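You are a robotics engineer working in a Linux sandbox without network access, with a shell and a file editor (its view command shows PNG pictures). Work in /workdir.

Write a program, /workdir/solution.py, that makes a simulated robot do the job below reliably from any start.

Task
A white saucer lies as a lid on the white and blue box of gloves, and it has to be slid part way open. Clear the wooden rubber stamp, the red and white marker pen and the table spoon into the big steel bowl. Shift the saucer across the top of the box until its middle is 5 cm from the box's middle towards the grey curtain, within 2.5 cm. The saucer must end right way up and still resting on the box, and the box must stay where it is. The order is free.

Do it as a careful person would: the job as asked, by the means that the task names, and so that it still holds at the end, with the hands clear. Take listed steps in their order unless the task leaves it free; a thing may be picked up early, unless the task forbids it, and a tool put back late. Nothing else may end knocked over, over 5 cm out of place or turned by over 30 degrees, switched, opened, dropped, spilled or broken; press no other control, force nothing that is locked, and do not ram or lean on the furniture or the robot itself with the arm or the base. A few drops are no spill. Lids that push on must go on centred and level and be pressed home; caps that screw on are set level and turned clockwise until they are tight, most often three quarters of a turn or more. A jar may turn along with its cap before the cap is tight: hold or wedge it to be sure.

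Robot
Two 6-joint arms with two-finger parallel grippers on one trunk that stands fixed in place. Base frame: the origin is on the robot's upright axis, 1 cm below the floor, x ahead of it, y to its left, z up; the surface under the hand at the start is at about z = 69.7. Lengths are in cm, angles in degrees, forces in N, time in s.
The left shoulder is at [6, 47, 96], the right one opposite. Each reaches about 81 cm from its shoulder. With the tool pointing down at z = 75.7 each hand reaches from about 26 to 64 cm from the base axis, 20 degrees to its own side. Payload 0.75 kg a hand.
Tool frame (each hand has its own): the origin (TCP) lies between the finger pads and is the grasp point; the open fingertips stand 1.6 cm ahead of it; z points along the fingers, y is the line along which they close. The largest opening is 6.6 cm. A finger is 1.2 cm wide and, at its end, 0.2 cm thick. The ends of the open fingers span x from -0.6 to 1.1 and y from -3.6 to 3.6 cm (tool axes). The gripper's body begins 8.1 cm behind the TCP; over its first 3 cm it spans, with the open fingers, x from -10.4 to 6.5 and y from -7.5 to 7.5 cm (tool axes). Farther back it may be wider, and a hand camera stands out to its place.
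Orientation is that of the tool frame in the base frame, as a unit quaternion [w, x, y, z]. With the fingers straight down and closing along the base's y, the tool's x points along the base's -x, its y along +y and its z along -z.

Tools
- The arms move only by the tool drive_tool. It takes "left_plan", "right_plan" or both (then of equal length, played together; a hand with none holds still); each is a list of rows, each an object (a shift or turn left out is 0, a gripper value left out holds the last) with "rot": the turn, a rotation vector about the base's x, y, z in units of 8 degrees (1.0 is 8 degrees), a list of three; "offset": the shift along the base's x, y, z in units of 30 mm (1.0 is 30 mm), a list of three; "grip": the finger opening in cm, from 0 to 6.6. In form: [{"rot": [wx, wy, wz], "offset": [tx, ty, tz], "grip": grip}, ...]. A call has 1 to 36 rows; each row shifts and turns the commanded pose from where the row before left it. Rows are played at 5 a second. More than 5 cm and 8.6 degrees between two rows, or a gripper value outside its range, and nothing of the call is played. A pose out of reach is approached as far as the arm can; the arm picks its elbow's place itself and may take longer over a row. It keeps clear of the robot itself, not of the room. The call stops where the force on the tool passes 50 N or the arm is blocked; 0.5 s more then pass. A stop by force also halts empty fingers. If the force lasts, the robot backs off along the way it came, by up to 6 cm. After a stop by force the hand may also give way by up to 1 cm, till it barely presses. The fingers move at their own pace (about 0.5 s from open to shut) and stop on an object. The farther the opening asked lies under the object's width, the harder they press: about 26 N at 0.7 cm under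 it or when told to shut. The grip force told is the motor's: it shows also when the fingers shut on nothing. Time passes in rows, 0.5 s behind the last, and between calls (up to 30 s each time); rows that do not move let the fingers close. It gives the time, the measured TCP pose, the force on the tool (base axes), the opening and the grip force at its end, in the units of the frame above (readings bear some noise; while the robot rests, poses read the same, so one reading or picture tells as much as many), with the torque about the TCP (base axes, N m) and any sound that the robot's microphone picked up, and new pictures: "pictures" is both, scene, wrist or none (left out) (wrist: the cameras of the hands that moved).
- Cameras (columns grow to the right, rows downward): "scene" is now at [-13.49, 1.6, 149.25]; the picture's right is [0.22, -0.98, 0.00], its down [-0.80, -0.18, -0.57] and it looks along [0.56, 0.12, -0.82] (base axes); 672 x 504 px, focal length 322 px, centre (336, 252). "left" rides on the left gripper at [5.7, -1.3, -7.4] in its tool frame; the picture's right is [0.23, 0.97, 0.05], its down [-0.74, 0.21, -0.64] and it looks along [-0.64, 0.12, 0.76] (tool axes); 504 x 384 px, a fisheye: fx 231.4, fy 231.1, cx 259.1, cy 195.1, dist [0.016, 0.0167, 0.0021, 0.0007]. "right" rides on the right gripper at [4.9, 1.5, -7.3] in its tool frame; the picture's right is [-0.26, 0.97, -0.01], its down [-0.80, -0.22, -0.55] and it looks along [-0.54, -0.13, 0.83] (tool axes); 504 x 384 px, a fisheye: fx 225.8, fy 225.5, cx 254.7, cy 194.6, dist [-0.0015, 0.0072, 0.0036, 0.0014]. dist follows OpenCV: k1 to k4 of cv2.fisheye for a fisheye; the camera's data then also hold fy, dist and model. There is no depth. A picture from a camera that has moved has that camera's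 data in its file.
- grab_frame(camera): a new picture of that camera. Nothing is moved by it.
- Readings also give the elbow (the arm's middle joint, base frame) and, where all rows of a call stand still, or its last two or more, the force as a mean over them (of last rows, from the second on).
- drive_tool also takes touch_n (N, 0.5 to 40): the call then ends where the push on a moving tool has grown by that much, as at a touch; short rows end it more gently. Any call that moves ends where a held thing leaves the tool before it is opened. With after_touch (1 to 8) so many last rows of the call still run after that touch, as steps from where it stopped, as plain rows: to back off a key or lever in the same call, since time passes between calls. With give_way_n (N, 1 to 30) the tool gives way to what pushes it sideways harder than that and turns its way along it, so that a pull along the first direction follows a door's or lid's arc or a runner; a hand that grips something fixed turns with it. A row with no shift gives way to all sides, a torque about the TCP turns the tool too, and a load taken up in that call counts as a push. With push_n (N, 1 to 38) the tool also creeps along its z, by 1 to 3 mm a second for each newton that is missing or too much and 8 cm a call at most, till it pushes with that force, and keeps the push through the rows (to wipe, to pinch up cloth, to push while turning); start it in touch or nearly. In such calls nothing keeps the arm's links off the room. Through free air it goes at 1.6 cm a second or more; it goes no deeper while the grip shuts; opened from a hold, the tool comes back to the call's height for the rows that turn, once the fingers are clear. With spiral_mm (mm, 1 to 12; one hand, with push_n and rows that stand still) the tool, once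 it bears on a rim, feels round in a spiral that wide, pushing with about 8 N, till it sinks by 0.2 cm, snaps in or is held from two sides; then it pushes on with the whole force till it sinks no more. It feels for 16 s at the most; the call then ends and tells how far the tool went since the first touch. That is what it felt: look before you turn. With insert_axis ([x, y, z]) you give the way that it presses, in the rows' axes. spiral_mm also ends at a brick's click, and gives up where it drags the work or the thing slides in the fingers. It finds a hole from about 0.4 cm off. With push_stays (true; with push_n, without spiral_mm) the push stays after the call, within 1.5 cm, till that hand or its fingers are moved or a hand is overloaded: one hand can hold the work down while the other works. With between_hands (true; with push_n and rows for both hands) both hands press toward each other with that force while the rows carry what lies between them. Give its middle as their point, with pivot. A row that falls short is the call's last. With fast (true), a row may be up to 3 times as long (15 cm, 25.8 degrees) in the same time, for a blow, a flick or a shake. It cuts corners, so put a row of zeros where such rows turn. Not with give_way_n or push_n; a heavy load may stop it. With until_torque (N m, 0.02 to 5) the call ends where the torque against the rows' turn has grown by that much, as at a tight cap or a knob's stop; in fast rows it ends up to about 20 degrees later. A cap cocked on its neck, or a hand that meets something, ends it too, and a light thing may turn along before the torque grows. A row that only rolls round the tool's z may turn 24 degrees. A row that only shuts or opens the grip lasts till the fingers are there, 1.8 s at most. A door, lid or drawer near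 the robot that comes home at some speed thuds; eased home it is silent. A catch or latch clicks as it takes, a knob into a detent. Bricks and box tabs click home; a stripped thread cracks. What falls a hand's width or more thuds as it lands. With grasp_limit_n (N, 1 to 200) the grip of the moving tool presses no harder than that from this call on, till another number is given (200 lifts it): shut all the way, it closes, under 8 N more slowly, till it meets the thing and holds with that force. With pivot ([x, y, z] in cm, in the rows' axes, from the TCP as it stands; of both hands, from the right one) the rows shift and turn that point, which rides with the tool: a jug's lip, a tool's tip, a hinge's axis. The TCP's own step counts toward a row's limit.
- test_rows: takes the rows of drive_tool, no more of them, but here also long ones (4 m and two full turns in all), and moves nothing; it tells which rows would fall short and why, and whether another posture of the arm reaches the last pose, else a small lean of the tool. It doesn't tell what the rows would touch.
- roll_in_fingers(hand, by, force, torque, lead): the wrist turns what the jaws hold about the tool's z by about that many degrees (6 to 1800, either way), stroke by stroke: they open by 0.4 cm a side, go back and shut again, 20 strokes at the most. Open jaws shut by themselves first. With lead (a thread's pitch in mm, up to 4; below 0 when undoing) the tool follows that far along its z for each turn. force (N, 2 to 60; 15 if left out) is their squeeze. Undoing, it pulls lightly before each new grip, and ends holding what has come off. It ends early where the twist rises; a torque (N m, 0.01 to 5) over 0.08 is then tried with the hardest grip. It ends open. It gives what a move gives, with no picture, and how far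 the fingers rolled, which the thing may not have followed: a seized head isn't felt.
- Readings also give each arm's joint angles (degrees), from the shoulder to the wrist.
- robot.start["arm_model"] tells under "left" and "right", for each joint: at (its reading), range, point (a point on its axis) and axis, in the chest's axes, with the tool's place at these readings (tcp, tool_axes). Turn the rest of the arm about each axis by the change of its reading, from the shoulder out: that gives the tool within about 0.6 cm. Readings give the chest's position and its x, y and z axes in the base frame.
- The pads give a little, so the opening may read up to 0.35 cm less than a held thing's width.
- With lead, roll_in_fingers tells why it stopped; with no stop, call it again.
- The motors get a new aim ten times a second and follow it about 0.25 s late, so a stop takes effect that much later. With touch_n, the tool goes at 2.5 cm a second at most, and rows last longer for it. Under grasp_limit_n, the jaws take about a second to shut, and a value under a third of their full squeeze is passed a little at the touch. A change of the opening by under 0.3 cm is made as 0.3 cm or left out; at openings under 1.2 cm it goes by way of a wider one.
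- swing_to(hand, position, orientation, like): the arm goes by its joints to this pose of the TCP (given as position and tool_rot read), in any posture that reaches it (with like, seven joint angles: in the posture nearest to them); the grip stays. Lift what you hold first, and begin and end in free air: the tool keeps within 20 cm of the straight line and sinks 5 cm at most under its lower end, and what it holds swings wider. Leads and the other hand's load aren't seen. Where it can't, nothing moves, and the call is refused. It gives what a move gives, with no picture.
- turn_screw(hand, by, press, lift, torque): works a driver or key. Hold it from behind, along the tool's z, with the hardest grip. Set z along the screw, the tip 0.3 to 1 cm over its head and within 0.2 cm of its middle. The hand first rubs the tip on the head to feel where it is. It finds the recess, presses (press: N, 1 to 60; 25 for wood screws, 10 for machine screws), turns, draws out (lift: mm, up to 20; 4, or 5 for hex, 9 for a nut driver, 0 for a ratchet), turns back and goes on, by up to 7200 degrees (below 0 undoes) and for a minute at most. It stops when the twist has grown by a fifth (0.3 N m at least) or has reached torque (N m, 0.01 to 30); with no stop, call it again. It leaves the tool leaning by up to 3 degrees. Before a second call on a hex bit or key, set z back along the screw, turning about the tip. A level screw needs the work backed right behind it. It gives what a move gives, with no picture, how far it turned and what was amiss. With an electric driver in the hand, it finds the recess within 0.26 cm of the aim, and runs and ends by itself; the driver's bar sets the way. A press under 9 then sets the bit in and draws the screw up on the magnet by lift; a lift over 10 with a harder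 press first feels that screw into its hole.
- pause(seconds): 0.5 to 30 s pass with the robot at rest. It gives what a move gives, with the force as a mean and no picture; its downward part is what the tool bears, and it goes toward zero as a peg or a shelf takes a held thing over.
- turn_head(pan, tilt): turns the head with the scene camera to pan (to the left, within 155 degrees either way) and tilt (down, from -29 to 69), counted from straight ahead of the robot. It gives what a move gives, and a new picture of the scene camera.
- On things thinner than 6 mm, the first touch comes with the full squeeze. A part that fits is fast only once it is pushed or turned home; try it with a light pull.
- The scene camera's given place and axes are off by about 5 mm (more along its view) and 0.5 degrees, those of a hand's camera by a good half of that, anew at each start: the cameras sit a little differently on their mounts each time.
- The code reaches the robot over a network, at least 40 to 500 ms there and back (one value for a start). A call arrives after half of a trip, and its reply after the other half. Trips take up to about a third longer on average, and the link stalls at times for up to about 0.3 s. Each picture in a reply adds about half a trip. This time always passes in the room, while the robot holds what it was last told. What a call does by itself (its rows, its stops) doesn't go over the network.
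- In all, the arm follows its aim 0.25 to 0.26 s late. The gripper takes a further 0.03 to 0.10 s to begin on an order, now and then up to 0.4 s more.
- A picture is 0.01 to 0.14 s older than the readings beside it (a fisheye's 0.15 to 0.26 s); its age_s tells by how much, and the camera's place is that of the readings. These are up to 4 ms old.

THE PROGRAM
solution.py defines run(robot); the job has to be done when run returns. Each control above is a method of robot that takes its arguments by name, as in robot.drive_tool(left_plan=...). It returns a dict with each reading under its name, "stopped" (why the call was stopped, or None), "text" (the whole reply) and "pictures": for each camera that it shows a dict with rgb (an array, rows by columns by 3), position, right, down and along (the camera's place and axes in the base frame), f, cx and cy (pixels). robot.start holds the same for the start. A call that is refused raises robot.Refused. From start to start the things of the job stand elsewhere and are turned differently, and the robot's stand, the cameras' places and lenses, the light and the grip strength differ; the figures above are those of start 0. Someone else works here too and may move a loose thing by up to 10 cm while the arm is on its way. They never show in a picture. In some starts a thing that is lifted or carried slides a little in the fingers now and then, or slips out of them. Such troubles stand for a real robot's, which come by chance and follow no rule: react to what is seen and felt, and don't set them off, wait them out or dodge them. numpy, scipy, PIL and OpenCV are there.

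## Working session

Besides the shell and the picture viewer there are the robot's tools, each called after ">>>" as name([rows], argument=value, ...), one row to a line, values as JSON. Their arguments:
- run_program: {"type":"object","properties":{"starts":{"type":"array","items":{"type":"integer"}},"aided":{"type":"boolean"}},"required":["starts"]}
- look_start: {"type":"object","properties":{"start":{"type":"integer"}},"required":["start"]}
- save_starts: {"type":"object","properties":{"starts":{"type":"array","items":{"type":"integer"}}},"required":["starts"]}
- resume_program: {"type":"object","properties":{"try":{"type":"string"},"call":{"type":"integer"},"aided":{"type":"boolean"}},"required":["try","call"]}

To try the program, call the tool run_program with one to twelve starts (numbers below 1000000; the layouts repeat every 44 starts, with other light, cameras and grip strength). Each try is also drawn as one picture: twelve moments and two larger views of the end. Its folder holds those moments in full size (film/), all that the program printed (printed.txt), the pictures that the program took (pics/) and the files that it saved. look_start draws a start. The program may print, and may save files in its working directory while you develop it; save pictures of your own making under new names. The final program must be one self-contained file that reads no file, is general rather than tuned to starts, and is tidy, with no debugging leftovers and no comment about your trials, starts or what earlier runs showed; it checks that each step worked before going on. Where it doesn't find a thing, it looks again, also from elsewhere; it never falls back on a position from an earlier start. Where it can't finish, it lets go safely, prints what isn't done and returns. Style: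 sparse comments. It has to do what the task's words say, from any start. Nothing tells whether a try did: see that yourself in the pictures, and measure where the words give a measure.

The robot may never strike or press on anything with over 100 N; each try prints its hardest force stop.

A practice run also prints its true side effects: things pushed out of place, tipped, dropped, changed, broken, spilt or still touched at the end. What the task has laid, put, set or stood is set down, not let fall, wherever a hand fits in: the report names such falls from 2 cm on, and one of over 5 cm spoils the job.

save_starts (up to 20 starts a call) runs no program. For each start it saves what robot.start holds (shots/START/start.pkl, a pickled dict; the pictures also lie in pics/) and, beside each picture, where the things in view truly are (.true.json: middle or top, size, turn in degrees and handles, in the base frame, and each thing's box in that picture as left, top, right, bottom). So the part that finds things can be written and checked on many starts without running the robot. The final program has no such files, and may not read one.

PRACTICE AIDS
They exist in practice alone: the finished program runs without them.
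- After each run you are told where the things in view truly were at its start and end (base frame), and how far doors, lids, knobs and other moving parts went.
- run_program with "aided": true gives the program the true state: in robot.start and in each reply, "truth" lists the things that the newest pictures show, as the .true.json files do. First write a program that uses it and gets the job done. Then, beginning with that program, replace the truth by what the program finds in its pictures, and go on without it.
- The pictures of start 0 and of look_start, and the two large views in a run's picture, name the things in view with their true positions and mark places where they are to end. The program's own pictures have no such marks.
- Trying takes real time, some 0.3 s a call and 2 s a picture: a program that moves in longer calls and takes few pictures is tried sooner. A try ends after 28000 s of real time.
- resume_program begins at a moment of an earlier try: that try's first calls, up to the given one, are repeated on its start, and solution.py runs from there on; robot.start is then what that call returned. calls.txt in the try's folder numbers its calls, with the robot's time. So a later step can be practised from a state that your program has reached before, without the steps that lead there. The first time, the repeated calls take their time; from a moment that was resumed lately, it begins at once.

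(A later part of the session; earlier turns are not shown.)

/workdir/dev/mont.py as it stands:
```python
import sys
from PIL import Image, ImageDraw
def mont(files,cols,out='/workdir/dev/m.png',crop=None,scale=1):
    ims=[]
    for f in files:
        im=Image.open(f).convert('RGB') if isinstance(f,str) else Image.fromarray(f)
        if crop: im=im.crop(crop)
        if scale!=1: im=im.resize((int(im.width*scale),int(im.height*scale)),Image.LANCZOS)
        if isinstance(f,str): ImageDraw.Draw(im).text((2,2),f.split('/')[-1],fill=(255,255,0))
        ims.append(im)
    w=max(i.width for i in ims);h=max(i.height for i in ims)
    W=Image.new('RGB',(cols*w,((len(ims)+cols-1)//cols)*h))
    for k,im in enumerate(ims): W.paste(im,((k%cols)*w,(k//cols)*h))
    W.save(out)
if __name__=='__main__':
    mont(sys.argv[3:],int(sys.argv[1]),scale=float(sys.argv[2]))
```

```bash
cd /workdir/dev; cat tl.py; python3 tl.py 017_start100 190 260 | cut -c1-230
```

```text
import pickle,sys,numpy as np
NM={'box of nitrile gloves':'box','marker pen':'marker','spoon':'spoon','rubber stamp':'stamp','saucer':'saucer','steel mixing bowl':'bowl'}
def timeline(path,lo=0,hi=10**9,moves=False,skip=('update','search','moved')):
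    L=pickle.load(open(path+'/log.pkl','rb'));n=0;last={}
    for name,k,r in L:
        if name=='note':
            if lo<=n<=hi and r[0] not in skip: print(n,' '.join(r)[:200])
            continue
        if name!='start': n+=1
        if moves and name=='drive_tool' and lo<=n<=hi:
            s='left' if 'left_plan' in k else 'right';rows=k[s+'_plan']
            d=3*np.sum([x.get('offset',[0,0,0]) for x in rows],0)
            print(n,'  mv',s[0],len(rows),np.round(d,1),'->',r[s+'_position'],'F',r[s+'_contact_force'],'o',r[s+'_opening'],'T' if r['stopped'] else '')
        for t in r.get('truth',[]):
            if t['name'] in NM and 'centre' in t:
                v=np.r_[t['centre'],t['yaw']/10,t['tilt']/10];nm=NM[t['name']]
                if nm not in last or np.abs(v-last[nm]).max()>0.35:
                    if lo<=n<=hi: print(n,'      TRUE',nm,t['centre'],'yaw',t['yaw'],'tilt',t['tilt'],t['foot_top_z'])
                    last[nm]=v
if __name__=='__main__':
    a=sys.argv
    import glob
    timeline(glob.glob('/workdir/runs/'+a[1])[0],int(a[2]) if len(a)>2 else 0,int(a[3]) if len(a)>3 else 10**9,len(a)>4,('update','search') if len(a)>4 else ('update','search','moved'))
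191 plan spoon l [-4.1  7.4 -2.5 10.3] 8.84
191 approach [ 1.13 -0.02  2.  ]
193 far <spoon 30.9,-6.1 z68.2 y20 s0.89 m0.88>
194       TRUE spoon [35.5, -1.6, 68.6] yaw 18.0 tilt 14 [67.3, 69.9]
195       TRUE spoon [38.2, 1.0, 68.6] yaw 11.0 tilt 1 [67.7, 69.5]
195 near <spoon 30.1,-3.4 z68.2 y12 s0.30 m0.29> [26.85 -6.81 72.47] 4.19
195 PRINT spoon: it is no longer there
198 plan spoon r [ -2.7  29.9  -0.1 -17.8] 13.11
198 approach [ 0.02 -0.01  0.01]
200 far <spoon 38.2,1.6 z68.2 y10 s0.88 m0.86>
202 near <spoon 38.2,1.6 z68.2 y10 s0.89 m0.87> [36.45 -2.03 78.6 ] 10.61
207 step -0.04 7.30
208 step -0.01 10.90
209 eased 0.03 -9.80
209 down 1.65 [ 0.06 -0.48  1.65] [ 35.6    1.11  68.49  10.     3.02 -17.57]
209 PRINT spoon: the fingers met something on the way down
213 plan spoon r [ -5.   16.7 -19.4 -13.5] 12.75
213 approach [ 0.45 -0.01  0.16]
215 far <spoon 37.9,1.0 z68.2 y8 s0.85 m0.83>
217 near <spoon 38.0,0.7 z68.2 y8 s0.85 m0.84> [30.71 -1.91 76.4 ] 8.37
222       TRUE bowl [33.8, 14.7, 73.6] yaw -96.0 tilt 0 [67.8, 79.4]
222 step 0.22 9.00
223       TRUE stamp [35.9, 14.6, 71.8] yaw -96.0 tilt 0 [68.1, 75.4]
223       TRUE marker [33.8, 15.7, 69.9] yaw 83.0 tilt 134 [67.7, 72.2]
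223 step 0.15 10.60
224       TRUE bowl [34.1, 15.1, 73.6] yaw -96.0 tilt 0 [67.8, 79.4]
224 step 0.01 10.90
225       TRUE stamp [36.3, 15.2, 72.0] yaw -96.0 tilt 4 [68.2, 75.9]
225       TRUE marker [34.2, 16.5, 70.2] yaw 83.0 tilt 134 [67.6, 72.9]
225       TRUE bowl [34.3, 15.4, 73.8] yaw -96.0 tilt 4 [67.1, 80.5]
225 step 0.52 10.70
226       TRUE stamp [36.6, 15.6, 72.3] yaw -96.0 tilt 7 [68.3, 76.2]
226       TRUE marker [34.5, 16.9, 70.5] yaw 83.0 tilt 133 [67.6, 73.4]
226 step 0.46 11.60
227       TRUE bowl [34.6, 15.8, 74.1] yaw -96.0 tilt 8 [66.3, 81.9]
227 step 0.28 11.50
228       TRUE marker [34.6, 17.3, 70.6] yaw 83.0 tilt 133 [67.5, 73.7]
228 step 0.02 17.80
229       TRUE stamp [36.7, 16.0, 72.4] yaw -96.0 tilt 8 [68.3, 76.4]
229 eased -0.02 -2.40
229 down 0.03 [0.17 0.36 0.03] [ 33.11   0.05  68.61   8.   -17.36 -16.09]
230       TRUE spoon [38.2, 1.5, 68.6] yaw 6.0 tilt 17 [67.2, 70.0]
230 grip 0.00 24.30 [0.15 0.38 0.12]
230 PRINT spoon: the fingers closed on nothing
231       TRUE stamp [36.9, 16.6, 71.8] yaw -96.0 tilt 0 [68.1, 75.4]
231       TRUE marker [34.8, 17.7, 69.9] yaw 83.0 tilt 134 [67.7, 72.2]
231       TRUE bowl [34.9, 16.9, 73.6] yaw -97.0 tilt 0 [67.8, 79.4]
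234 plan spoon l [ -5.  -36.1 -17.5  -8.2] 19.42
234 approach [0.12 0.03 0.06]
236 far <spoon 37.5,0.7 z68.2 y6 s0.82 m0.80>
238 near <spoon 37.6,0.7 z68.2 y6 s0.82 m0.81> [31.53 -0.78 72.52] 4.07
245 step 0.07 4.20
246 step 0.38 5.00
247 step 0.44 3.60
248 step 0.28 4.60
249       TRUE stamp [37.2, 17.0, 72.0] yaw -97.0 tilt 4 [68.2, 75.8]
249       TRUE marker [35.1, 18.3, 70.2] yaw 82.0 tilt 134 [67.6, 72.8]
249       TRUE bowl [35.1, 17.2, 73.8] yaw -97.0 tilt 4 [67.2, 80.5]
249 step 0.36 5.20
250       TRUE stamp [37.3, 17.4, 72.2] yaw -97.0 tilt 6 [68.3, 76.1]
250       TRUE marker [35.2, 18.8, 70.4] yaw 82.0 tilt 134 [67.6, 73.3]
250       TRUE bowl [35.3, 17.6, 74.0] yaw -97.0 tilt 6 [66.7, 81.2]
250 step 0.31 4.10
251       TRUE stamp [37.5, 17.8, 72.4] yaw -97.0 tilt 9 [68.3, 76.5]
251       TRUE marker [35.4, 19.3, 70.7] yaw 82.0 tilt 133 [67.5, 73.8]
251 step 0.39 4.20
252       TRUE bowl [35.5, 18.1, 74.3] yaw -98.0 tilt 11 [65.9, 82.7]
252 step 0.27 4.90
253       TRUE stamp [37.7, 18.2, 72.6] yaw -98.0 tilt 12 [68.4, 76.8]
253       TRUE marker [35.6, 19.8, 70.9] yaw 82.0 tilt 133 [67.5, 74.3]
253 step 0.05 9.50
254 step 0.03 13.70
255       TRUE bowl [35.7, 18.6, 74.2] yaw -98.0 tilt 10 [66.0, 82.5]
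255 eased 0.18 2.90
255 down -0.31 [ 0.16  0.25 -0.31] [ 32.68   0.24  68.49   6.   -16.52  -9.96]
256       TRUE stamp [37.8, 18.7, 72.3] yaw -98.0 tilt 8 [68.3, 76.3]
256       TRUE spoon [38.5, 0.7, 68.6] yaw 9.0 tilt 17 [67.2, 70.0]
256 grip 0.00 24.70 [0.24 0.09 0.02]
256 PRINT spoon: the fingers closed on nothing
257       TRUE stamp [38.0, 19.2, 71.8] yaw -98.0 tilt 0 [68.1, 75.4]
257       TRUE marker [35.9, 20.4, 69.9] yaw 81.0 tilt 134 [67.7, 72.2]
257       TRUE bowl [36.0, 19.6, 73.6] yaw -99.0 tilt 0 [67.8, 79.4]
260 plan spoon l [ -5.   62.  -24.7  -0.1] 7.01
260 approach [ 0.66 -0.28  0.63]
```

```bash
cd /workdir/dev; cat pic.py; cat logger.py; ls ../runs/017_start100/pics | tr '\n' ' '
```

```text
# pic.py run cols scale call...
import sys,glob,pickle
from mont import mont
run,cols,sc,*ns=sys.argv[1:];L=pickle.load(open(glob.glob('/workdir/runs/'+run)[0]+'/log.pkl','rb'));n=0;ims=[]
for name,k,r in L:
    if name=='note':continue
    if name!='start':n+=1
    if str(n) in ns: ims+=[p['rgb'] for p in r['pictures'].values()]
mont(ims,int(cols),scale=float(sc))


import pickle
_LOG=[]
def _fmt(a):
    if isinstance(a,Sighting): return f'<{a.model} {a.xy[0]:.1f},{a.xy[1]:.1f} z{a.z:.1f} y{a.yaw:.0f} s{a.score:.2f} m{a.match:.2f}>'
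    if isinstance(a,(float,np.floating)): return f'{a:.2f}'
    return str(a)
def note(*a):
    _LOG.append(('note',{},tuple(_fmt(x) for x in a)))
    n=sum(1 for l in _LOG if l[0] not in('note','start'))
    open('notes.txt','a').write(f'{n} '+' '.join(_fmt(x) for x in a)+'\n')
_print=print
def print(*a): note('PRINT',*a)
class Logged:
    def __init__(self, robot):
        self._r=robot; self.start=robot.start; self.Refused=robot.Refused; _LOG.append(('start',{},robot.start))
    def __getattr__(self,n):
        f=getattr(self._r,n)
        def g(**k):
            r=f(**k); _LOG.append((n,k,r))
            for l in r['text'].split('\n'):
                if 'sound' in l or 'heard' in l: note('SOUND',l)
            if r['stopped'] and 'as much as was asked' not in r['stopped']: note('STOP',r['stopped'])
            return r
        return g
_run=run
DROPS=False
def _drops(L):
    # development only: let each thing fall once after its first lift
    done=set();pick=Job.pick
    def dropping(self,name):
        hand=pick(self,name)
        if name not in done:
            done.add(name);note('PRINT','DROP')
            w=hand.held_width;hand.held_width=None
            hand.drive([{'grip':w+0.6},{},{},{}]);hand.held_width=w;hand.grip(0)
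            if hand.held_width: note('PRINT','still held',hand.opening)
        return hand
    Job.pick=dropping
def run(robot):
    np.set_printoptions(precision=2,suppress=True,linewidth=200)
    L=Logged(robot)
    if DROPS: _drops(L)
    try: _run(L)
    finally: pickle.dump(_LOG,open('log.pkl','wb'))
000_left.json 000_left.png 000_right.json 000_right.png 000_scene.json 000_scene.png 004_scene.json 004_scene.png 024_right.json 024_right.png 027_scene.json 027_scene.png 030_right.json 030_right.png 032_right.json 032_right.png 059_scene.json 059_scene.png 062_left.json 062_left.png 064_left.json 064_left.png 077_left.json 077_left.png 080_left.json 080_left.png 100_scene.json 100_scene.png 103_right.json 103_right.png 105_right.json 105_right.png 142_scene.json 142_scene.png 145_left.json 145_left.png 147_left.json 147_left.png 163_left.json 163_left.png 166_left.json 166_left.png 181_scene.json 181_scene.png 183_right.json 183_right.png 186_right.json 186_right.png 222_scene.json 222_scene.png 224_left.json 224_left.png 227_left.json 227_left.png 230_scene.json 230_scene.png 232_right.json 232_right.png 234_right.json 234_right.png 246_scene.json 246_scene.png 248_right.json 248_right.png 250_right.json 250_right.png 268_scene.json 268_scene.png 270_left.json 270_left.png 272_left.json 272_left.png 295_scene.json 295_scene.png 297_left.json 297_left.png 299_left.json 299_left.png 319_scene.json 319_scene.png 321_left.json 321_left.png 323_left.json 323_left.png 346_scene.json 346_scene.png 349_right.json 349_right.png 375_scene.json 375_scene.png 377_left.json 377_left.png 379_left.json 379_left.png 399_scene.json 399_scene.png 401_left.json 401_left.png 403_left.json 403_left.png 421_left.json 421_left.png 423_left.json 423_left.png 436_scene.json 436_scene.png 
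```

```bash
cd /workdir/dev; python3 pic.py 017_start100 3 1 198 200 202 213 215 217 234 236 238; python3 tl.py 017_start100 0 3 | cut -c1-200;  python3 tl.py 017_start100 260 400 | cut -c1-200 | grep -v step
```

```text
0       TRUE stamp [43.7, -16.0, 78.1] yaw -4.0 tilt 1 [74.5, 81.8]
0       TRUE marker [51.6, -15.9, 74.8] yaw 86.0 tilt 0 [73.9, 75.6]
0       TRUE spoon [35.9, -14.7, 74.7] yaw 86.0 tilt 1 [73.7, 75.6]
0       TRUE saucer [43.8, -15.3, 74.8] yaw -4.0 tilt 0 [73.9, 75.6]
0       TRUE box [43.8, -15.3, 70.8] yaw -4.0 tilt 0 [67.8, 73.9]
0       TRUE bowl [33.9, 14.3, 73.6] yaw -96.0 tilt 0 [67.8, 79.4]
3 survey 0.98 67.58 <box 44.5,-15.4 z67.6 y-5 s0.87 m0.87> <saucer 44.6,-15.5 z73.8 y0 s0.93 m0.93> <bowl 34.8,14.4 z67.6 y0 s1.02 m0.93> <tub 53.5,-36.5 z67.6 y0 s0.88 m0.88>
260 plan spoon l [ -5.   62.  -24.7  -0.1] 7.01
260 approach [ 0.66 -0.28  0.63]
262 far <spoon 37.8,-0.2 z68.2 y9 s0.82 m0.81>
264 near <spoon 37.4,-0.1 z68.2 y8 s0.82 m0.81> [31.69 -1.17 71.72] 3.60
275       TRUE spoon [38.5, 1.1, 68.6] yaw 9.0 tilt 14 [67.3, 69.9]
278 eased 0.17 1.20
278 down -0.18 [ 0.29 -0.28 -0.18] [ 32.52  -0.77  68.4    8.   -24.46  -3.52]
279       TRUE spoon [38.7, 0.7, 68.6] yaw 10.0 tilt 0 [67.8, 69.4]
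279 grip 0.00 24.80 [ 0.23 -0.34 -0.17]
279 PRINT spoon: the fingers closed on nothing
283 plan spoon l [ -5.   56.7 -23.8   1.2] 6.72
283 approach [ 0.74 -0.3   0.5 ]
285 far <spoon 38.0,-0.1 z68.2 y11 s0.86 m0.84>
287 near <spoon 37.5,0.1 z68.2 y11 s0.87 m0.85> [31.67 -1.45 71.71] 3.67
304 eased 0.31 5.10
304 down -0.19 [ 0.29 -0.21 -0.19] [ 32.65  -0.87  68.42  11.   -23.63  -3.4 ]
305 grip 0.00 24.80 [ 0.3  -0.32 -0.04]
305 PRINT spoon: the fingers closed on nothing
309 way [ 5.04 -0.45]
309 push plan right [153.03   7.96  -0.01] 0.00 [ 5.04 -0.45]
312 saucer near <saucer 43.3,-15.6 z74.3 y0 s0.68 m0.83>
323 eased -0.04 2.20
328       TRUE saucer [44.7, -15.3, 74.8] yaw -5.0 tilt 0 [73.9, 75.6]
329       TRUE saucer [45.7, -15.5, 74.8] yaw -5.0 tilt 0 [73.9, 75.6]
330       TRUE saucer [46.5, -15.6, 74.8] yaw -4.0 tilt 0 [73.9, 75.6]
331       TRUE saucer [47.3, -15.8, 74.8] yaw -5.0 tilt 0 [73.9, 75.6]
332       TRUE saucer [48.2, -15.7, 74.8] yaw -5.0 tilt 0 [73.9, 75.6]
337 way [0.5  0.09]
337 plan spoon l [ -5.   66.2 -24.    1.1] 6.61
337 approach [ 0.72 -0.3   0.52]
339 far <spoon 37.9,-0.1 z68.2 y12 s0.88 m0.86>
341 near <spoon 37.5,0.1 z68.2 y11 s0.86 m0.84> [31.77 -1.35 71.81] 3.66
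355 eased 0.16 3.60
355 down -0.33 [ 0.34  0.2  -0.33] [ 32.72  -0.87  68.42  11.   -23.74  -3.48]
356 grip 0.00 26.30 [ 0.4   0.11 -0.15]
356 PRINT spoon: the fingers closed on nothing
360 plan spoon l [ -5.   38.2 -21.1   2.7] 5.62
360 approach [ 1.   -0.02  0.25]
362 far <spoon 38.3,-0.3 z68.2 y13 s0.87 m0.85>
364 near <spoon 37.9,-0.1 z68.2 y13 s0.85 m0.84> [31.91 -1.57 72.22] 3.76
377 eased 0.03 -0.10
377 down -0.43 [ 0.07  0.03 -0.43] [ 33.16  -1.22  68.42  13.   -21.22  -2.09]
378 grip 0.98 32.80 [ 0.02  0.1  -0.44]
379       TRUE spoon [38.9, 0.4, 73.2] yaw 12.0 tilt 0 [72.4, 74.1]
379 lifted 0.98
379 bowl plan [ -6.54   0.48 -30.42  -4.99  -1.48] [ 29.38  20.62  74.43 -30.42  -5.05   1.25]
380       TRUE spoon [37.3, 19.7, 90.5] yaw -30.0 tilt 19 [86.9, 94.2]
381 bowl far <bowl 36.2,18.7 z68.2 y0 s0.72 m0.81>
382       TRUE spoon [34.1, 17.7, 77.5] yaw -30.0 tilt 20 [73.7, 81.4]
383 bowl near <bowl floor 35.7,19.1 z68.2 y0 s0.53 m0.59>
384       TRUE spoon [33.9, 17.4, 75.8] yaw -30.0 tilt 19 [72.0, 79.5]
385       TRUE spoon [33.9, 17.4, 75.4] yaw -30.0 tilt 19 [71.7, 79.2]
387       TRUE spoon [33.8, 17.3, 74.7] yaw -30.0 tilt 20 [71.0, 78.5]
388       TRUE spoon [33.8, 17.2, 74.3] yaw -30.0 tilt 19 [70.6, 78.1]
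390       TRUE spoon [33.7, 17.3, 73.8] yaw -30.0 tilt 17 [70.4, 77.3]
391       TRUE spoon [33.9, 19.1, 72.4] yaw -27.0 tilt 20 [68.7, 76.2]
396 way [0.5  0.09]
396 PRINT Done.
```

View /workdir/dev/m.png

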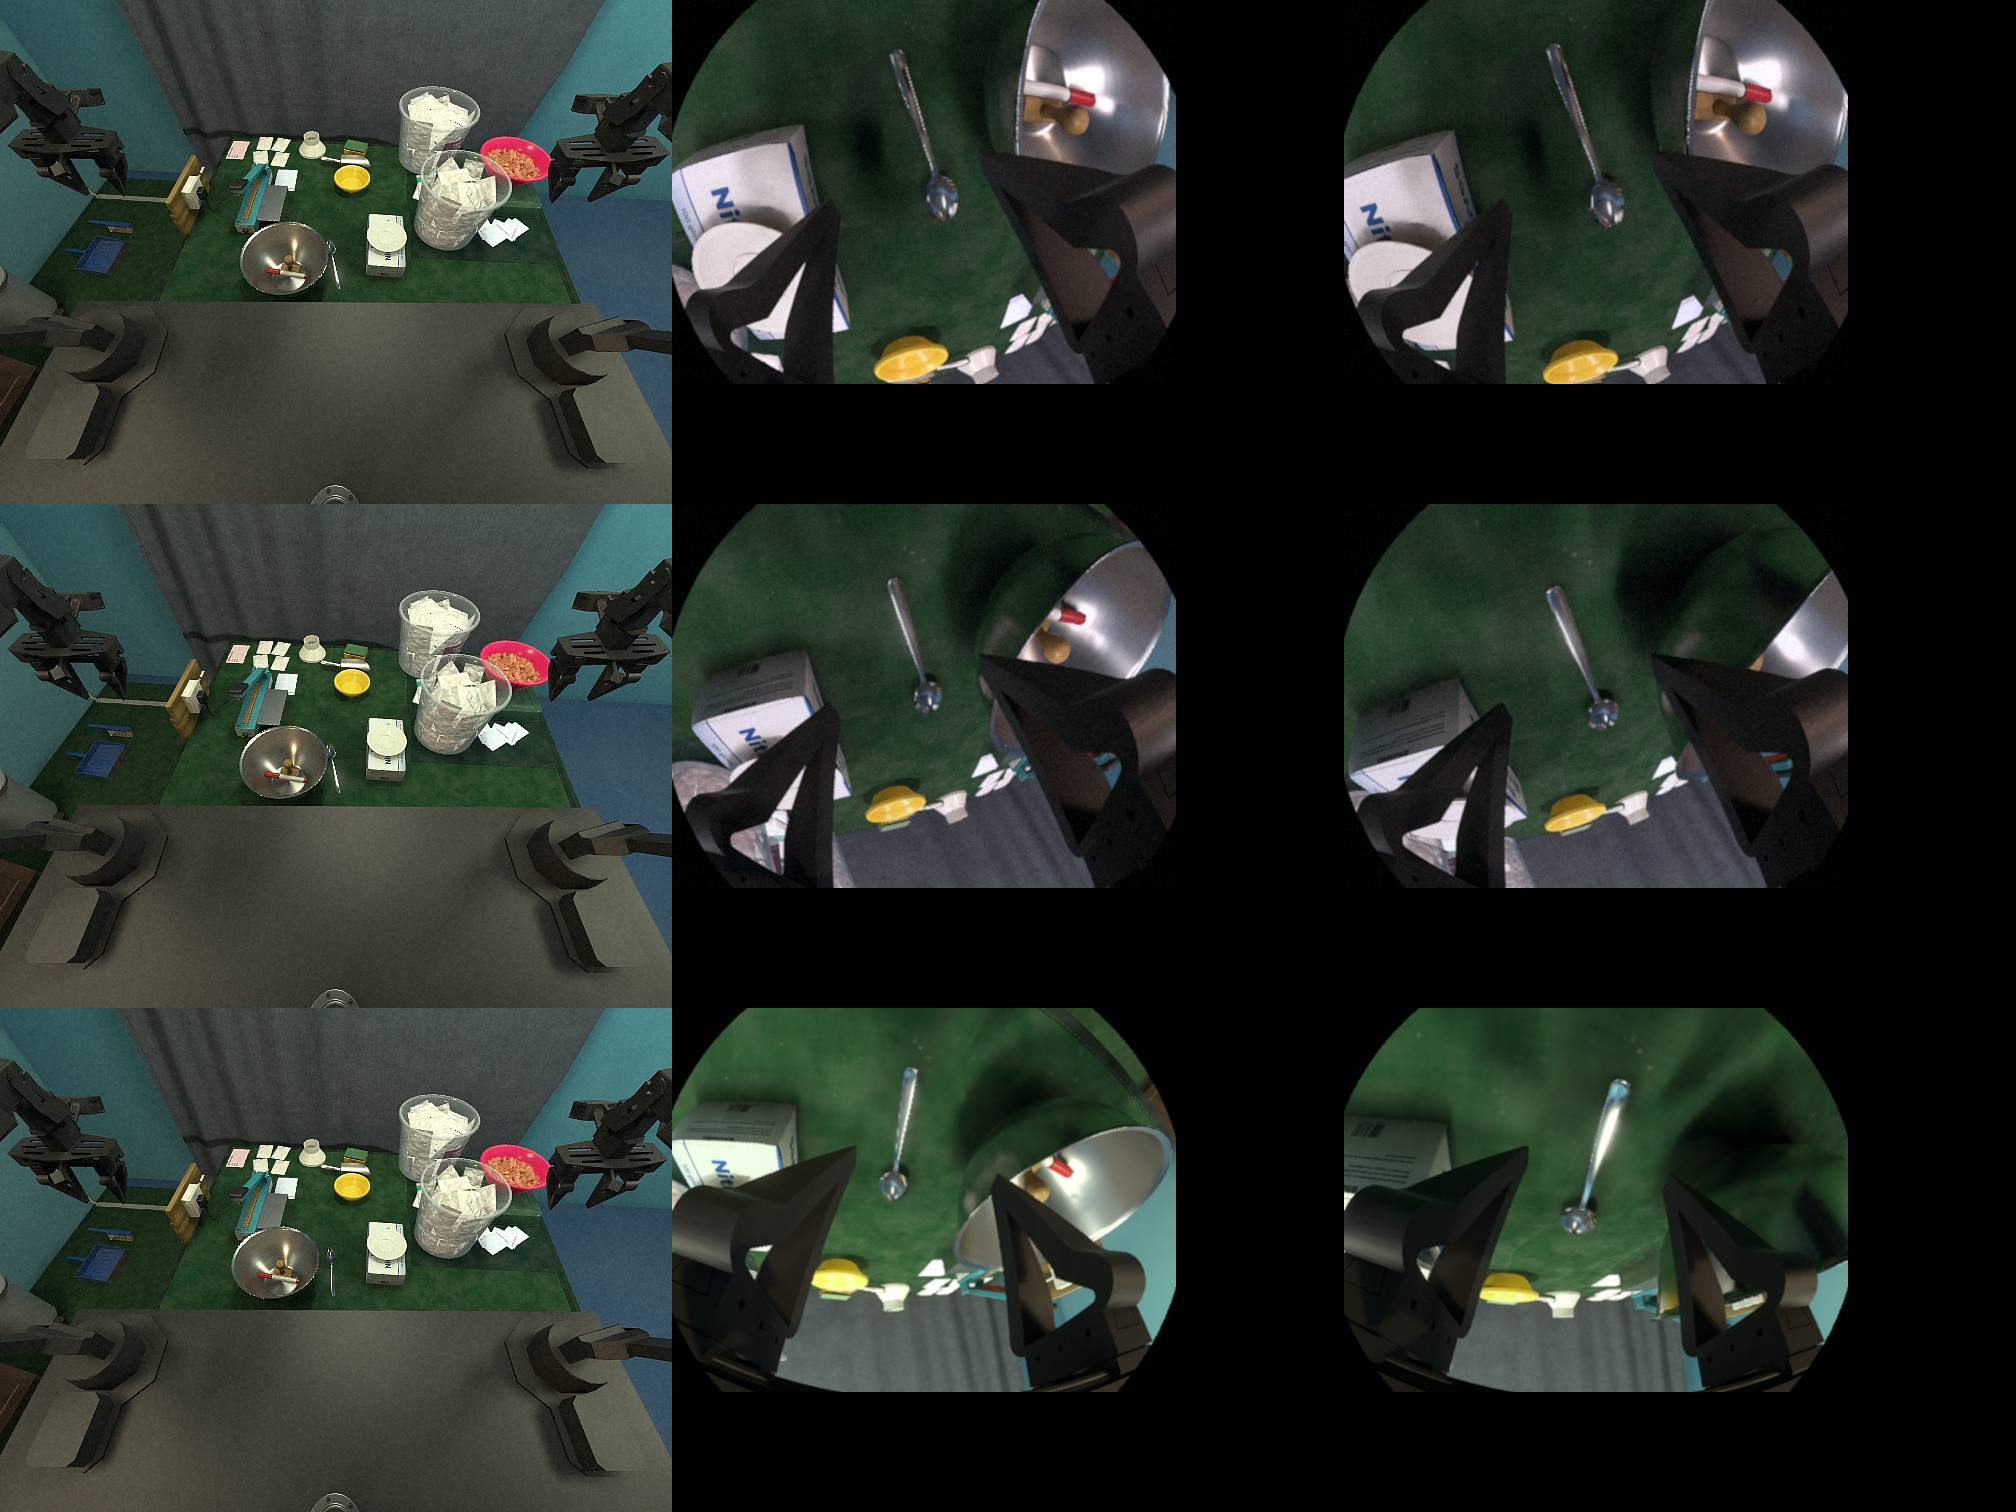

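```bash
cd /workdir/dev; python3 tl.py 017_start100 264 306 m | cut -c1-200 | grep -v moved; python3 tl.py 017_start105 133 232 | cut -c1-200
```

```text
264 near <spoon 37.4,-0.1 z68.2 y8 s0.82 m0.81> [31.69 -1.17 71.72] 3.60
265   mv l 2 [0 0 0] -> [31.39, -1.32, 73.31] F [-7.3, 18.3, 4.5] o 2.22 
266   mv l 1 [-0.6  0.8 -1.1] -> [31.12, -0.72, 72.66] F [3.0, -4.3, 3.8] o 2.22 
267   mv l 1 [ 0.  -0.8  0.4] -> [31.0, -1.02, 72.72] F [-5.4, 16.5, 6.6] o 2.22 
268   mv l 1 [ 0.7  0.2 -1. ] -> [31.29, -0.99, 71.72] F [-6.6, 17.3, 6.3] o 2.22 
269   mv l 1 [ 0.1  0.  -0.3] -> [31.57, -1.25, 71.57] F [-2.3, 3.6, 4.9] o 2.22 
269 step 0.15 4.90
270   mv l 1 [ 0.1  0.  -0.3] -> [31.74, -1.06, 71.22] F [-4.6, 10.5, 5.6] o 2.22 
270 step 0.35 5.60
271   mv l 1 [ 0.1  0.  -0.3] -> [31.74, -0.94, 70.77] F [-6.0, 14.9, 8.1] o 2.22 
271 step 0.45 8.10
272   mv l 1 [ 0.1  0.  -0.3] -> [31.84, -0.89, 70.5] F [-6.3, 15.3, 7.1] o 2.22 
272 step 0.27 7.10
273   mv l 1 [ 0.1  0.  -0.3] -> [32.03, -1.01, 70.13] F [-6.8, 16.8, 6.2] o 2.22 
273 step 0.37 6.20
274   mv l 1 [ 0.1  0.  -0.3] -> [32.19, -1.17, 69.99] F [-3.7, 7.8, 6.0] o 2.22 
274 step 0.14 6.00
275   mv l 1 [ 0.1  0.  -0.3] -> [32.31, -1.07, 69.67] F [-7.3, 15.9, 9.4] o 2.22 
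275       TRUE spoon [38.5, 1.1, 68.6] yaw 9.0 tilt 14 [67.3, 69.9]
275 step 0.32 9.40
276   mv l 1 [-0.1  0.6 -0.7] -> [32.46, -1.23, 69.64] F [1.8, -13.4, 9.8] o 2.26 
276 step 0.02 9.80
277   mv l 1 [ 0.1  0.  -0.3] -> [32.44, -1.24, 69.65] F [0.3, -12.3, 12.8] o 2.29 
277 step -0.01 12.80
278   mv l 1 [ 0.1 -1.1  2.2] -> [32.43, -1.09, 69.81] F [-5.7, 12.3, 1.2] o 2.22 
278 eased 0.17 1.20
278 down -0.18 [ 0.29 -0.28 -0.18] [ 32.52  -0.77  68.4    8.   -24.46  -3.52]
279   mv l 2 [0 0 0] -> [32.38, -1.14, 69.82] F [0.3, -2.2, -1.0] o 0.0 
279       TRUE spoon [38.7, 0.7, 68.6] yaw 10.0 tilt 0 [67.8, 69.4]
279 grip 0.00 24.80 [ 0.23 -0.34 -0.17]
279 PRINT spoon: the fingers closed on nothing
280   mv l 12 [-0.1  0.1 19.2] -> [32.59, -1.45, 87.44] F [-0.9, 1.2, -8.1] o 0.0 
281   mv l 2 [0 0 0] -> [32.59, -1.43, 87.49] F [0.0, -1.2, -8.0] o 6.59 
282   mv l 22 [-6.1 44.  20.6] -> [26.91, 42.23, 110.68] F [1.6, -1.4, -7.8] o 6.59 
283 plan spoon l [ -5.   56.7 -23.8   1.2] 6.72
283 approach [ 0.74 -0.3   0.5 ]
284   mv l 24 [  2.9 -43.4 -29.1] -> [29.81, -0.8, 81.55] F [-6.2, 19.7, 0.9] o 6.59 
285 far <spoon 38.0,-0.1 z68.2 y11 s0.86 m0.84>
286   mv l 7 [ 1.7 -0.8 -8.2] -> [31.35, -1.48, 73.31] F [-6.1, 16.7, 7.1] o 6.59 
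287 near <spoon 37.5,0.1 z68.2 y11 s0.87 m0.85> [31.67 -1.45 71.71] 3.67
288   mv l 2 [0 0 0] -> [31.36, -1.54, 73.31] F [-6.6, 17.4, 5.3] o 2.22 
289   mv l 1 [-0.2  1.  -0.8] -> [31.23, -1.04, 72.65] F [-0.9, 1.2, 3.2] o 2.22 
290   mv l 1 [ 0.1 -0.1 -1. ] -> [31.43, -0.72, 71.59] F [-4.7, 13.3, 6.5] o 2.22 
291   mv l 1 [ 0.3 -0.6  1.1] -> [31.48, -1.11, 71.5] F [1.3, -4.7, -1.6] o 2.22 
292   mv l 1 [ 0.3 -0.1  1.5] -> [31.48, -1.23, 72.17] F [6.4, -18.2, -10.6] o 2.22 
293   mv l 2 [-0.2  1.  -2.6] -> [31.72, -0.77, 71.85] F [0.9, -5.1, 4.4] o 2.22 
294   mv l 1 [ 0.3 -0.7  0.1] -> [31.88, -0.88, 71.44] F [-6.4, 14.8, 6.5] o 2.22 
294 step 0.41 6.50
295   mv l 1 [ 0.1 -0.  -0.3] -> [31.94, -0.99, 71.12] F [-6.9, 15.3, 6.5] o 2.22 
295 step 0.32 6.50
296   mv l 1 [ 0.1 -0.  -0.3] -> [32.05, -1.04, 70.85] F [-6.6, 16.0, 6.7] o 2.22 
296 step 0.27 6.70
297   mv l 1 [ 0.1 -0.  -0.3] -> [32.15, -1.08, 70.51] F [-6.0, 15.3, 8.1] o 2.22 
297 step 0.34 8.10
298   mv l 1 [ 0.1 -0.  -0.3] -> [32.36, -1.2, 70.28] F [-2.5, 4.7, 5.6] o 2.22 
298 step 0.23 5.60
299   mv l 1 [ 0.1 -0.  -0.3] -> [32.41, -1.26, 70.16] F [-2.8, 5.4, 5.8] o 2.22 
299 step 0.12 5.80
300   mv l 1 [ 0.1 -0.  -0.3] -> [32.47, -1.12, 69.7] F [-2.5, 6.6, 5.9] o 2.22 
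300 step 0.46 5.90
301   mv l 1 [-0.1  0.5 -0.7] -> [32.47, -1.13, 69.49] F [2.7, -14.2, 7.2] o 2.24 
301 step 0.21 7.20
302   mv l 1 [ 0.1  0.  -0.3] -> [32.45, -1.14, 69.5] F [0.9, -11.5, 11.3] o 2.3 
302 step -0.01 11.30
303   mv l 1 [ 0.1  0.  -0.3] -> [32.45, -1.17, 69.51] F [-4.4, -3.5, 18.8] o 2.4 
303 step -0.01 18.80
304   mv l 1 [-0.  -0.5  1.8] -> [32.56, -1.08, 69.81] F [-6.1, 16.8, 5.1] o 2.22 
304 eased 0.31 5.10
304 down -0.19 [ 0.29 -0.21 -0.19] [ 32.65  -0.87  68.42  11.   -23.63  -3.4 ]
305   mv l 2 [0 0 0] -> [32.57, -1.19, 69.96] F [-2.9, 6.1, 4.3] o 0.0 
305 grip 0.00 24.80 [ 0.3  -0.32 -0.04]
305 PRINT spoon: the fingers closed on nothing
306   mv l 12 [-0.1  0.1 19. ] -> [32.64, -1.02, 86.58] F [-0.4, 2.2, -7.8] o 0.0 
133 plan spoon l [-3.6 37.3 -3.8  8.3] 1.83
133 approach [ 0.02 -0.01  0.01]
135 far <spoon 23.9,-9.3 z75.8 y-88 s0.81 m0.80>
137 near <spoon 23.3,-9.6 z75.8 y-90 s0.86 m0.84> [24.4  -5.51 80.22] 4.08
143 step 0.34 5.50
144 step 0.51 4.80
145 step 0.20 5.20
146 step 0.53 4.10
147 step 0.46 3.90
148 step 0.00 7.70
149 step 0.02 9.80
150 eased 0.00 -2.30
150 down -0.25 [-0.08  0.16 -0.25] [ 23.34  -5.9   76.01 -90.     8.29   3.8 ]
151       TRUE spoon [23.4, -9.9, 76.4] yaw -87.0 tilt 8 [75.1, 77.7]
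151 grip 0.00 23.80 [-0.04  0.14 -0.14]
151 PRINT spoon: the fingers closed on nothing
152       TRUE spoon [23.3, -9.8, 76.4] yaw -88.0 tilt 2 [75.3, 77.5]
155 plan spoon l [-3.7 22.5 -4.8  7.7] 1.68
155 approach [ 0.02 -0.01  0.01]
157 far <spoon 23.7,-9.6 z75.8 y-90 s0.79 m0.77>
159 near <spoon 23.2,-9.6 z75.8 y-91 s0.85 m0.84> [24.24 -5.73 80.18] 4.04
165 step 0.23 6.20
166 step 0.20 5.10
167 step 0.25 5.10
168 step 0.51 4.50
169 step 0.37 5.30
170 step 0.38 6.50
171 step 0.08 7.70
172 step -0.03 8.00
173       TRUE spoon [23.4, -10.2, 76.3] yaw -87.0 tilt 2 [75.2, 77.5]
173 step 0.01 10.20
174 eased -0.00 -1.10
174 down -0.29 [ 0.02 -0.38 -0.29] [ 23.27  -5.78  76.01 -91.     7.79   4.7 ]
175 grip 0.00 25.60 [-0.01 -0.17 -0.24]
175 PRINT spoon: the fingers closed on nothing
179 plan spoon l [ -3.7 -54.1  -4.4   8.3] 1.91
179 approach [ 0.02 -0.01  0.01]
181 far <spoon 23.7,-9.8 z75.8 y-90 s0.78 m0.76>
183 near <spoon 23.0,-9.9 z75.8 y-91 s0.85 m0.83> [24.15 -5.56 79.89] 4.08
190 step 0.11 2.00
191 step 0.13 4.20
192 step 0.17 4.00
193 step 0.13 6.00
194 step 0.34 5.10
195 step 0.48 4.40
196 step 0.27 5.40
197 step 0.27 4.90
198 step 0.30 5.00
199 step 0.08 7.40
200 step -0.01 10.50
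201 eased 0.02 2.50
201 down -0.26 [-0.06 -0.07 -0.26] [ 23.11  -6.09  76.01 -91.     8.35   4.28]
202 grip 0.00 25.80 [-0.03 -0.25 -0.23]
202 PRINT spoon: the fingers closed on nothing
206 plan spoon l [-3.6 31.8 -3.5  9.1] 2.20
206 approach [ 0.02 -0.01  0.01]
208 far <spoon 23.7,-9.5 z75.8 y-88 s0.79 m0.77>
210 near <spoon 23.1,-9.8 z75.8 y-89 s0.84 m0.82> [24.15 -5.47 80.2 ] 4.12
214 step 0.36 6.00
215 step 0.32 5.30
216 step 0.27 4.60
217 step 0.41 5.30
218 step 0.32 6.30
219 step 0.31 5.10
220 step 0.15 6.90
221 step 0.04 9.70
222 step 0.02 11.40
223 eased -0.02 2.40
223 down -0.34 [-0.09  0.02 -0.34] [ 23.    -6.07  76.02 -89.     9.01   3.68]
224       TRUE spoon [23.2, -10.2, 76.3] yaw -85.0 tilt 7 [75.0, 77.7]
224 grip 0.00 25.60 [-0.08 -0.01 -0.28]
224 PRINT spoon: the fingers closed on nothing
225       TRUE spoon [23.0, -10.0, 76.4] yaw -85.0 tilt 2 [75.2, 77.6]
228 plan spoon r [-1.6 39.4  6.9  5.2] 1.04
228 approach [ 0.02 -0.01  0.01]
230 far <spoon 22.6,-9.8 z75.8 y-89 s0.83 m0.83>
232 near <spoon 22.8,-9.9 z75.8 y-89 s0.79 m0.83> [23.33 -9.12 82.85] 6.90
```

```bash
cd /workdir/dev; python3 tl.py 017_start105 232 410 | cut -c1-200 | grep -v step; python3 pic.py 017_start105 3 1 133 135 137 159 230 232; sed -n 160,185p ../runs/017_start105/calls.txt | cut -c1-150
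```

```text
232 near <spoon 22.8,-9.9 z75.8 y-89 s0.79 m0.83> [23.33 -9.12 82.85] 6.90
244 eased 0.04 -3.10
244 down -0.06 [ 0.21  0.67 -0.06] [ 22.77  -8.31  75.98 -89.     5.29  -6.81]
245 grip 0.77 32.80 [ 0.08  0.58 -0.1 ]
246       TRUE spoon [22.8, -10.5, 81.3] yaw -85.0 tilt 3 [80.0, 82.7]
246 lifted 0.77
246 relay [ 28.29   6.23  69.81 -36.76  -1.1  -10.21] 6.55 3.50
247       TRUE spoon [29.9, 4.8, 74.9] yaw -34.0 tilt 12 [72.8, 76.9]
248       TRUE spoon [29.8, 5.2, 72.2] yaw -34.0 tilt 13 [70.2, 74.3]
250       TRUE spoon [29.9, 5.5, 71.7] yaw -34.0 tilt 13 [69.7, 73.7]
251       TRUE spoon [29.9, 5.4, 71.3] yaw -34.0 tilt 13 [69.4, 73.3]
252       TRUE spoon [29.9, 5.3, 70.9] yaw -34.0 tilt 13 [69.0, 72.9]
254       TRUE spoon [29.9, 5.3, 70.2] yaw -34.0 tilt 12 [68.9, 71.5]
257 eased 0.01 2.00
258       TRUE spoon [30.0, 5.4, 70.1] yaw -34.0 tilt 17 [68.7, 71.6]
263 plan spoon l [ -2.9 -55.3   1.5  -1.7] 0.54
263 approach [ 0.02 -0.01  0.01]
265 far <spoon 30.6,5.1 z69.3 y-39 s0.83 m0.81>
267 near <spoon 30.6,4.3 z69.3 y-38 s0.83 m0.81> [28.22  6.63 73.05] 3.70
279 eased -0.00 7.20
279 down -0.10 [ 0.07 -0.29 -0.1 ] [ 28.21   6.17  69.38 -38.     0.14  -2.27]
280 grip 0.73 32.70 [ 0.11 -0.34 -0.09]
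281       TRUE spoon [29.9, 6.2, 75.8] yaw -24.0 tilt 87 [72.9, 78.6]
281 PRINT spoon: it slipped out of the fingers
282       TRUE spoon [29.7, 5.9, 89.7] yaw -25.0 tilt 87 [87.0, 92.4]
283       TRUE spoon [32.1, 10.6, 70.1] yaw -6.0 tilt 14 [68.8, 71.5]
283 SOUND heard: thud
285 plan spoon l [ -2.4  23.3 -17.8  -1.7] 2.61
285 approach [2.55 0.   1.12]
287 far <spoon 33.8,9.6 z69.3 y-10 s0.78 m0.81>
289 near <spoon 33.8,9.0 z69.3 y-11 s0.74 m0.74> [30.23  9.93 73.  ] 3.70
301 eased 0.04 -3.20
301 down 0.09 [ 0.33 -0.36  0.09] [ 31.38   9.45  69.55 -11.   -17.75   1.73]
302       TRUE spoon [31.9, 9.9, 71.0] yaw -16.0 tilt 85 [68.0, 73.9]
302 grip 0.00 30.60 [ 0.23 -0.35  0.09]
302 PRINT spoon: the fingers closed on nothing
303       TRUE spoon [31.5, 10.0, 89.4] yaw -20.0 tilt 93 [82.6, 96.1]
304       TRUE spoon [29.6, 9.0, 70.1] yaw -24.0 tilt 14 [68.8, 71.5]
304 SOUND heard: thud
306 way [ 4.93 -0.1 ]
306 push plan right [-166.71    6.03    0.  ] 0.04 [ 4.93 -0.1 ]
309 saucer near <saucer 32.2,-11.6 z75.8 y0 s0.64 m0.83>
321 eased 0.01 -1.20
326       TRUE saucer [33.4, -10.9, 76.6] yaw 0.0 tilt 0 [75.7, 77.5]
327       TRUE saucer [34.2, -11.2, 76.6] yaw 1.0 tilt 0 [75.7, 77.5]
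328       TRUE saucer [35.1, -11.0, 76.6] yaw 1.0 tilt 0 [75.7, 77.5]
329       TRUE saucer [36.0, -11.0, 76.6] yaw 1.0 tilt 0 [75.7, 77.5]
330       TRUE saucer [36.8, -11.1, 76.6] yaw 1.0 tilt 0 [75.7, 77.5]
335 way [ 0.2  -0.03]
335 plan spoon l [ -1.   48.4 -10.5  -1.3] 3.60
335 approach [ 0.68 -0.    1.75]
337 far <spoon 30.8,8.1 z69.3 y-28 s0.84 m0.84>
339 near <spoon 29.8,8.0 z69.3 y-28 s0.78 m0.85> [29.08  8.78 73.2 ] 3.68
351 eased 0.03 -0.40
351 down -0.00 [ 0.3 -0.3 -0. ] [ 28.88   8.49  69.47 -28.    -9.88   3.74]
352       TRUE spoon [29.5, 8.8, 70.9] yaw -33.0 tilt 86 [68.1, 73.7]
352 grip 0.00 30.40 [ 0.35 -0.28 -0.  ]
352 PRINT spoon: the fingers closed on nothing
353       TRUE spoon [28.9, 8.8, 89.0] yaw -34.0 tilt 88 [87.0, 91.0]
354       TRUE spoon [25.5, 5.9, 70.1] yaw -41.0 tilt 17 [68.7, 71.6]
354 SOUND heard: thud
356 approach [ 0.02 -0.01  0.01]
358 approach [ 0.02 -0.01  0.01]
360 approach [ 0.02 -0.01  0.01]
362 approach [-0.68 -0.35  1.64]
364 approach [ 0.02 -0.01  0.01]
367 approach [ 0.02 -0.01  0.01]
369 PRINT spoon: it is nowhere to be seen
372 approach [ 0.02 -0.01  0.01]
374 approach [ 0.02 -0.01  0.01]
376 approach [ 0.02 -0.01  0.01]
378 approach [-0.68 -0.35  1.64]
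380 approach [ 0.02 -0.01  0.01]
383 approach [ 0.02 -0.01  0.01]
385 PRINT spoon: it is nowhere to be seen
388 approach [ 0.02 -0.01  0.01]
390 approach [ 0.02 -0.01  0.01]
392 approach [ 0.02 -0.01  0.01]
394 approach [-0.68 -0.35  1.64]
396 approach [ 0.02 -0.01  0.01]
399 approach [ 0.02 -0.01  0.01]
401 plan spoon l [  -2.4 -144.7   -0.4    0.1] 0.50
401 approach [ 0.02 -0.01  0.01]
403 far <spoon 58.5,34.5 z69.3 y-184 s0.47 m0.51>
403 PRINT spoon: it is no longer there
406 approach [ 0.02 -0.01  0.01]
408 approach [ 0.02 -0.01  0.01]
410 approach [ 0.02 -0.01  0.01]
160 330.4 s drive_tool
161 331.6 s drive_tool
162 332.9 s drive_tool
163 333.9 s drive_tool
164 334.8 s drive_tool
165 335.7 s drive_tool
166 336.7 s drive_tool
167 337.6 s drive_tool
168 338.5 s drive_tool
169 339.5 s drive_tool
170 340.4 s drive_tool
171 341.3 s drive_tool
172 342.3 s drive_tool
173 343.2 s drive_tool
174 344.1 s drive_tool
175 345.5 s drive_tool
176 348.0 s drive_tool
177 349.5 s drive_tool
178 355.5 s drive_tool
179 355.7 s grab_frame
180 373.9 s drive_tool
181 374.1 s grab_frame
182 376.6 s drive_tool
183 376.9 s grab_frame
184 378.4 s drive_tool
185 379.3 s drive_tool
```

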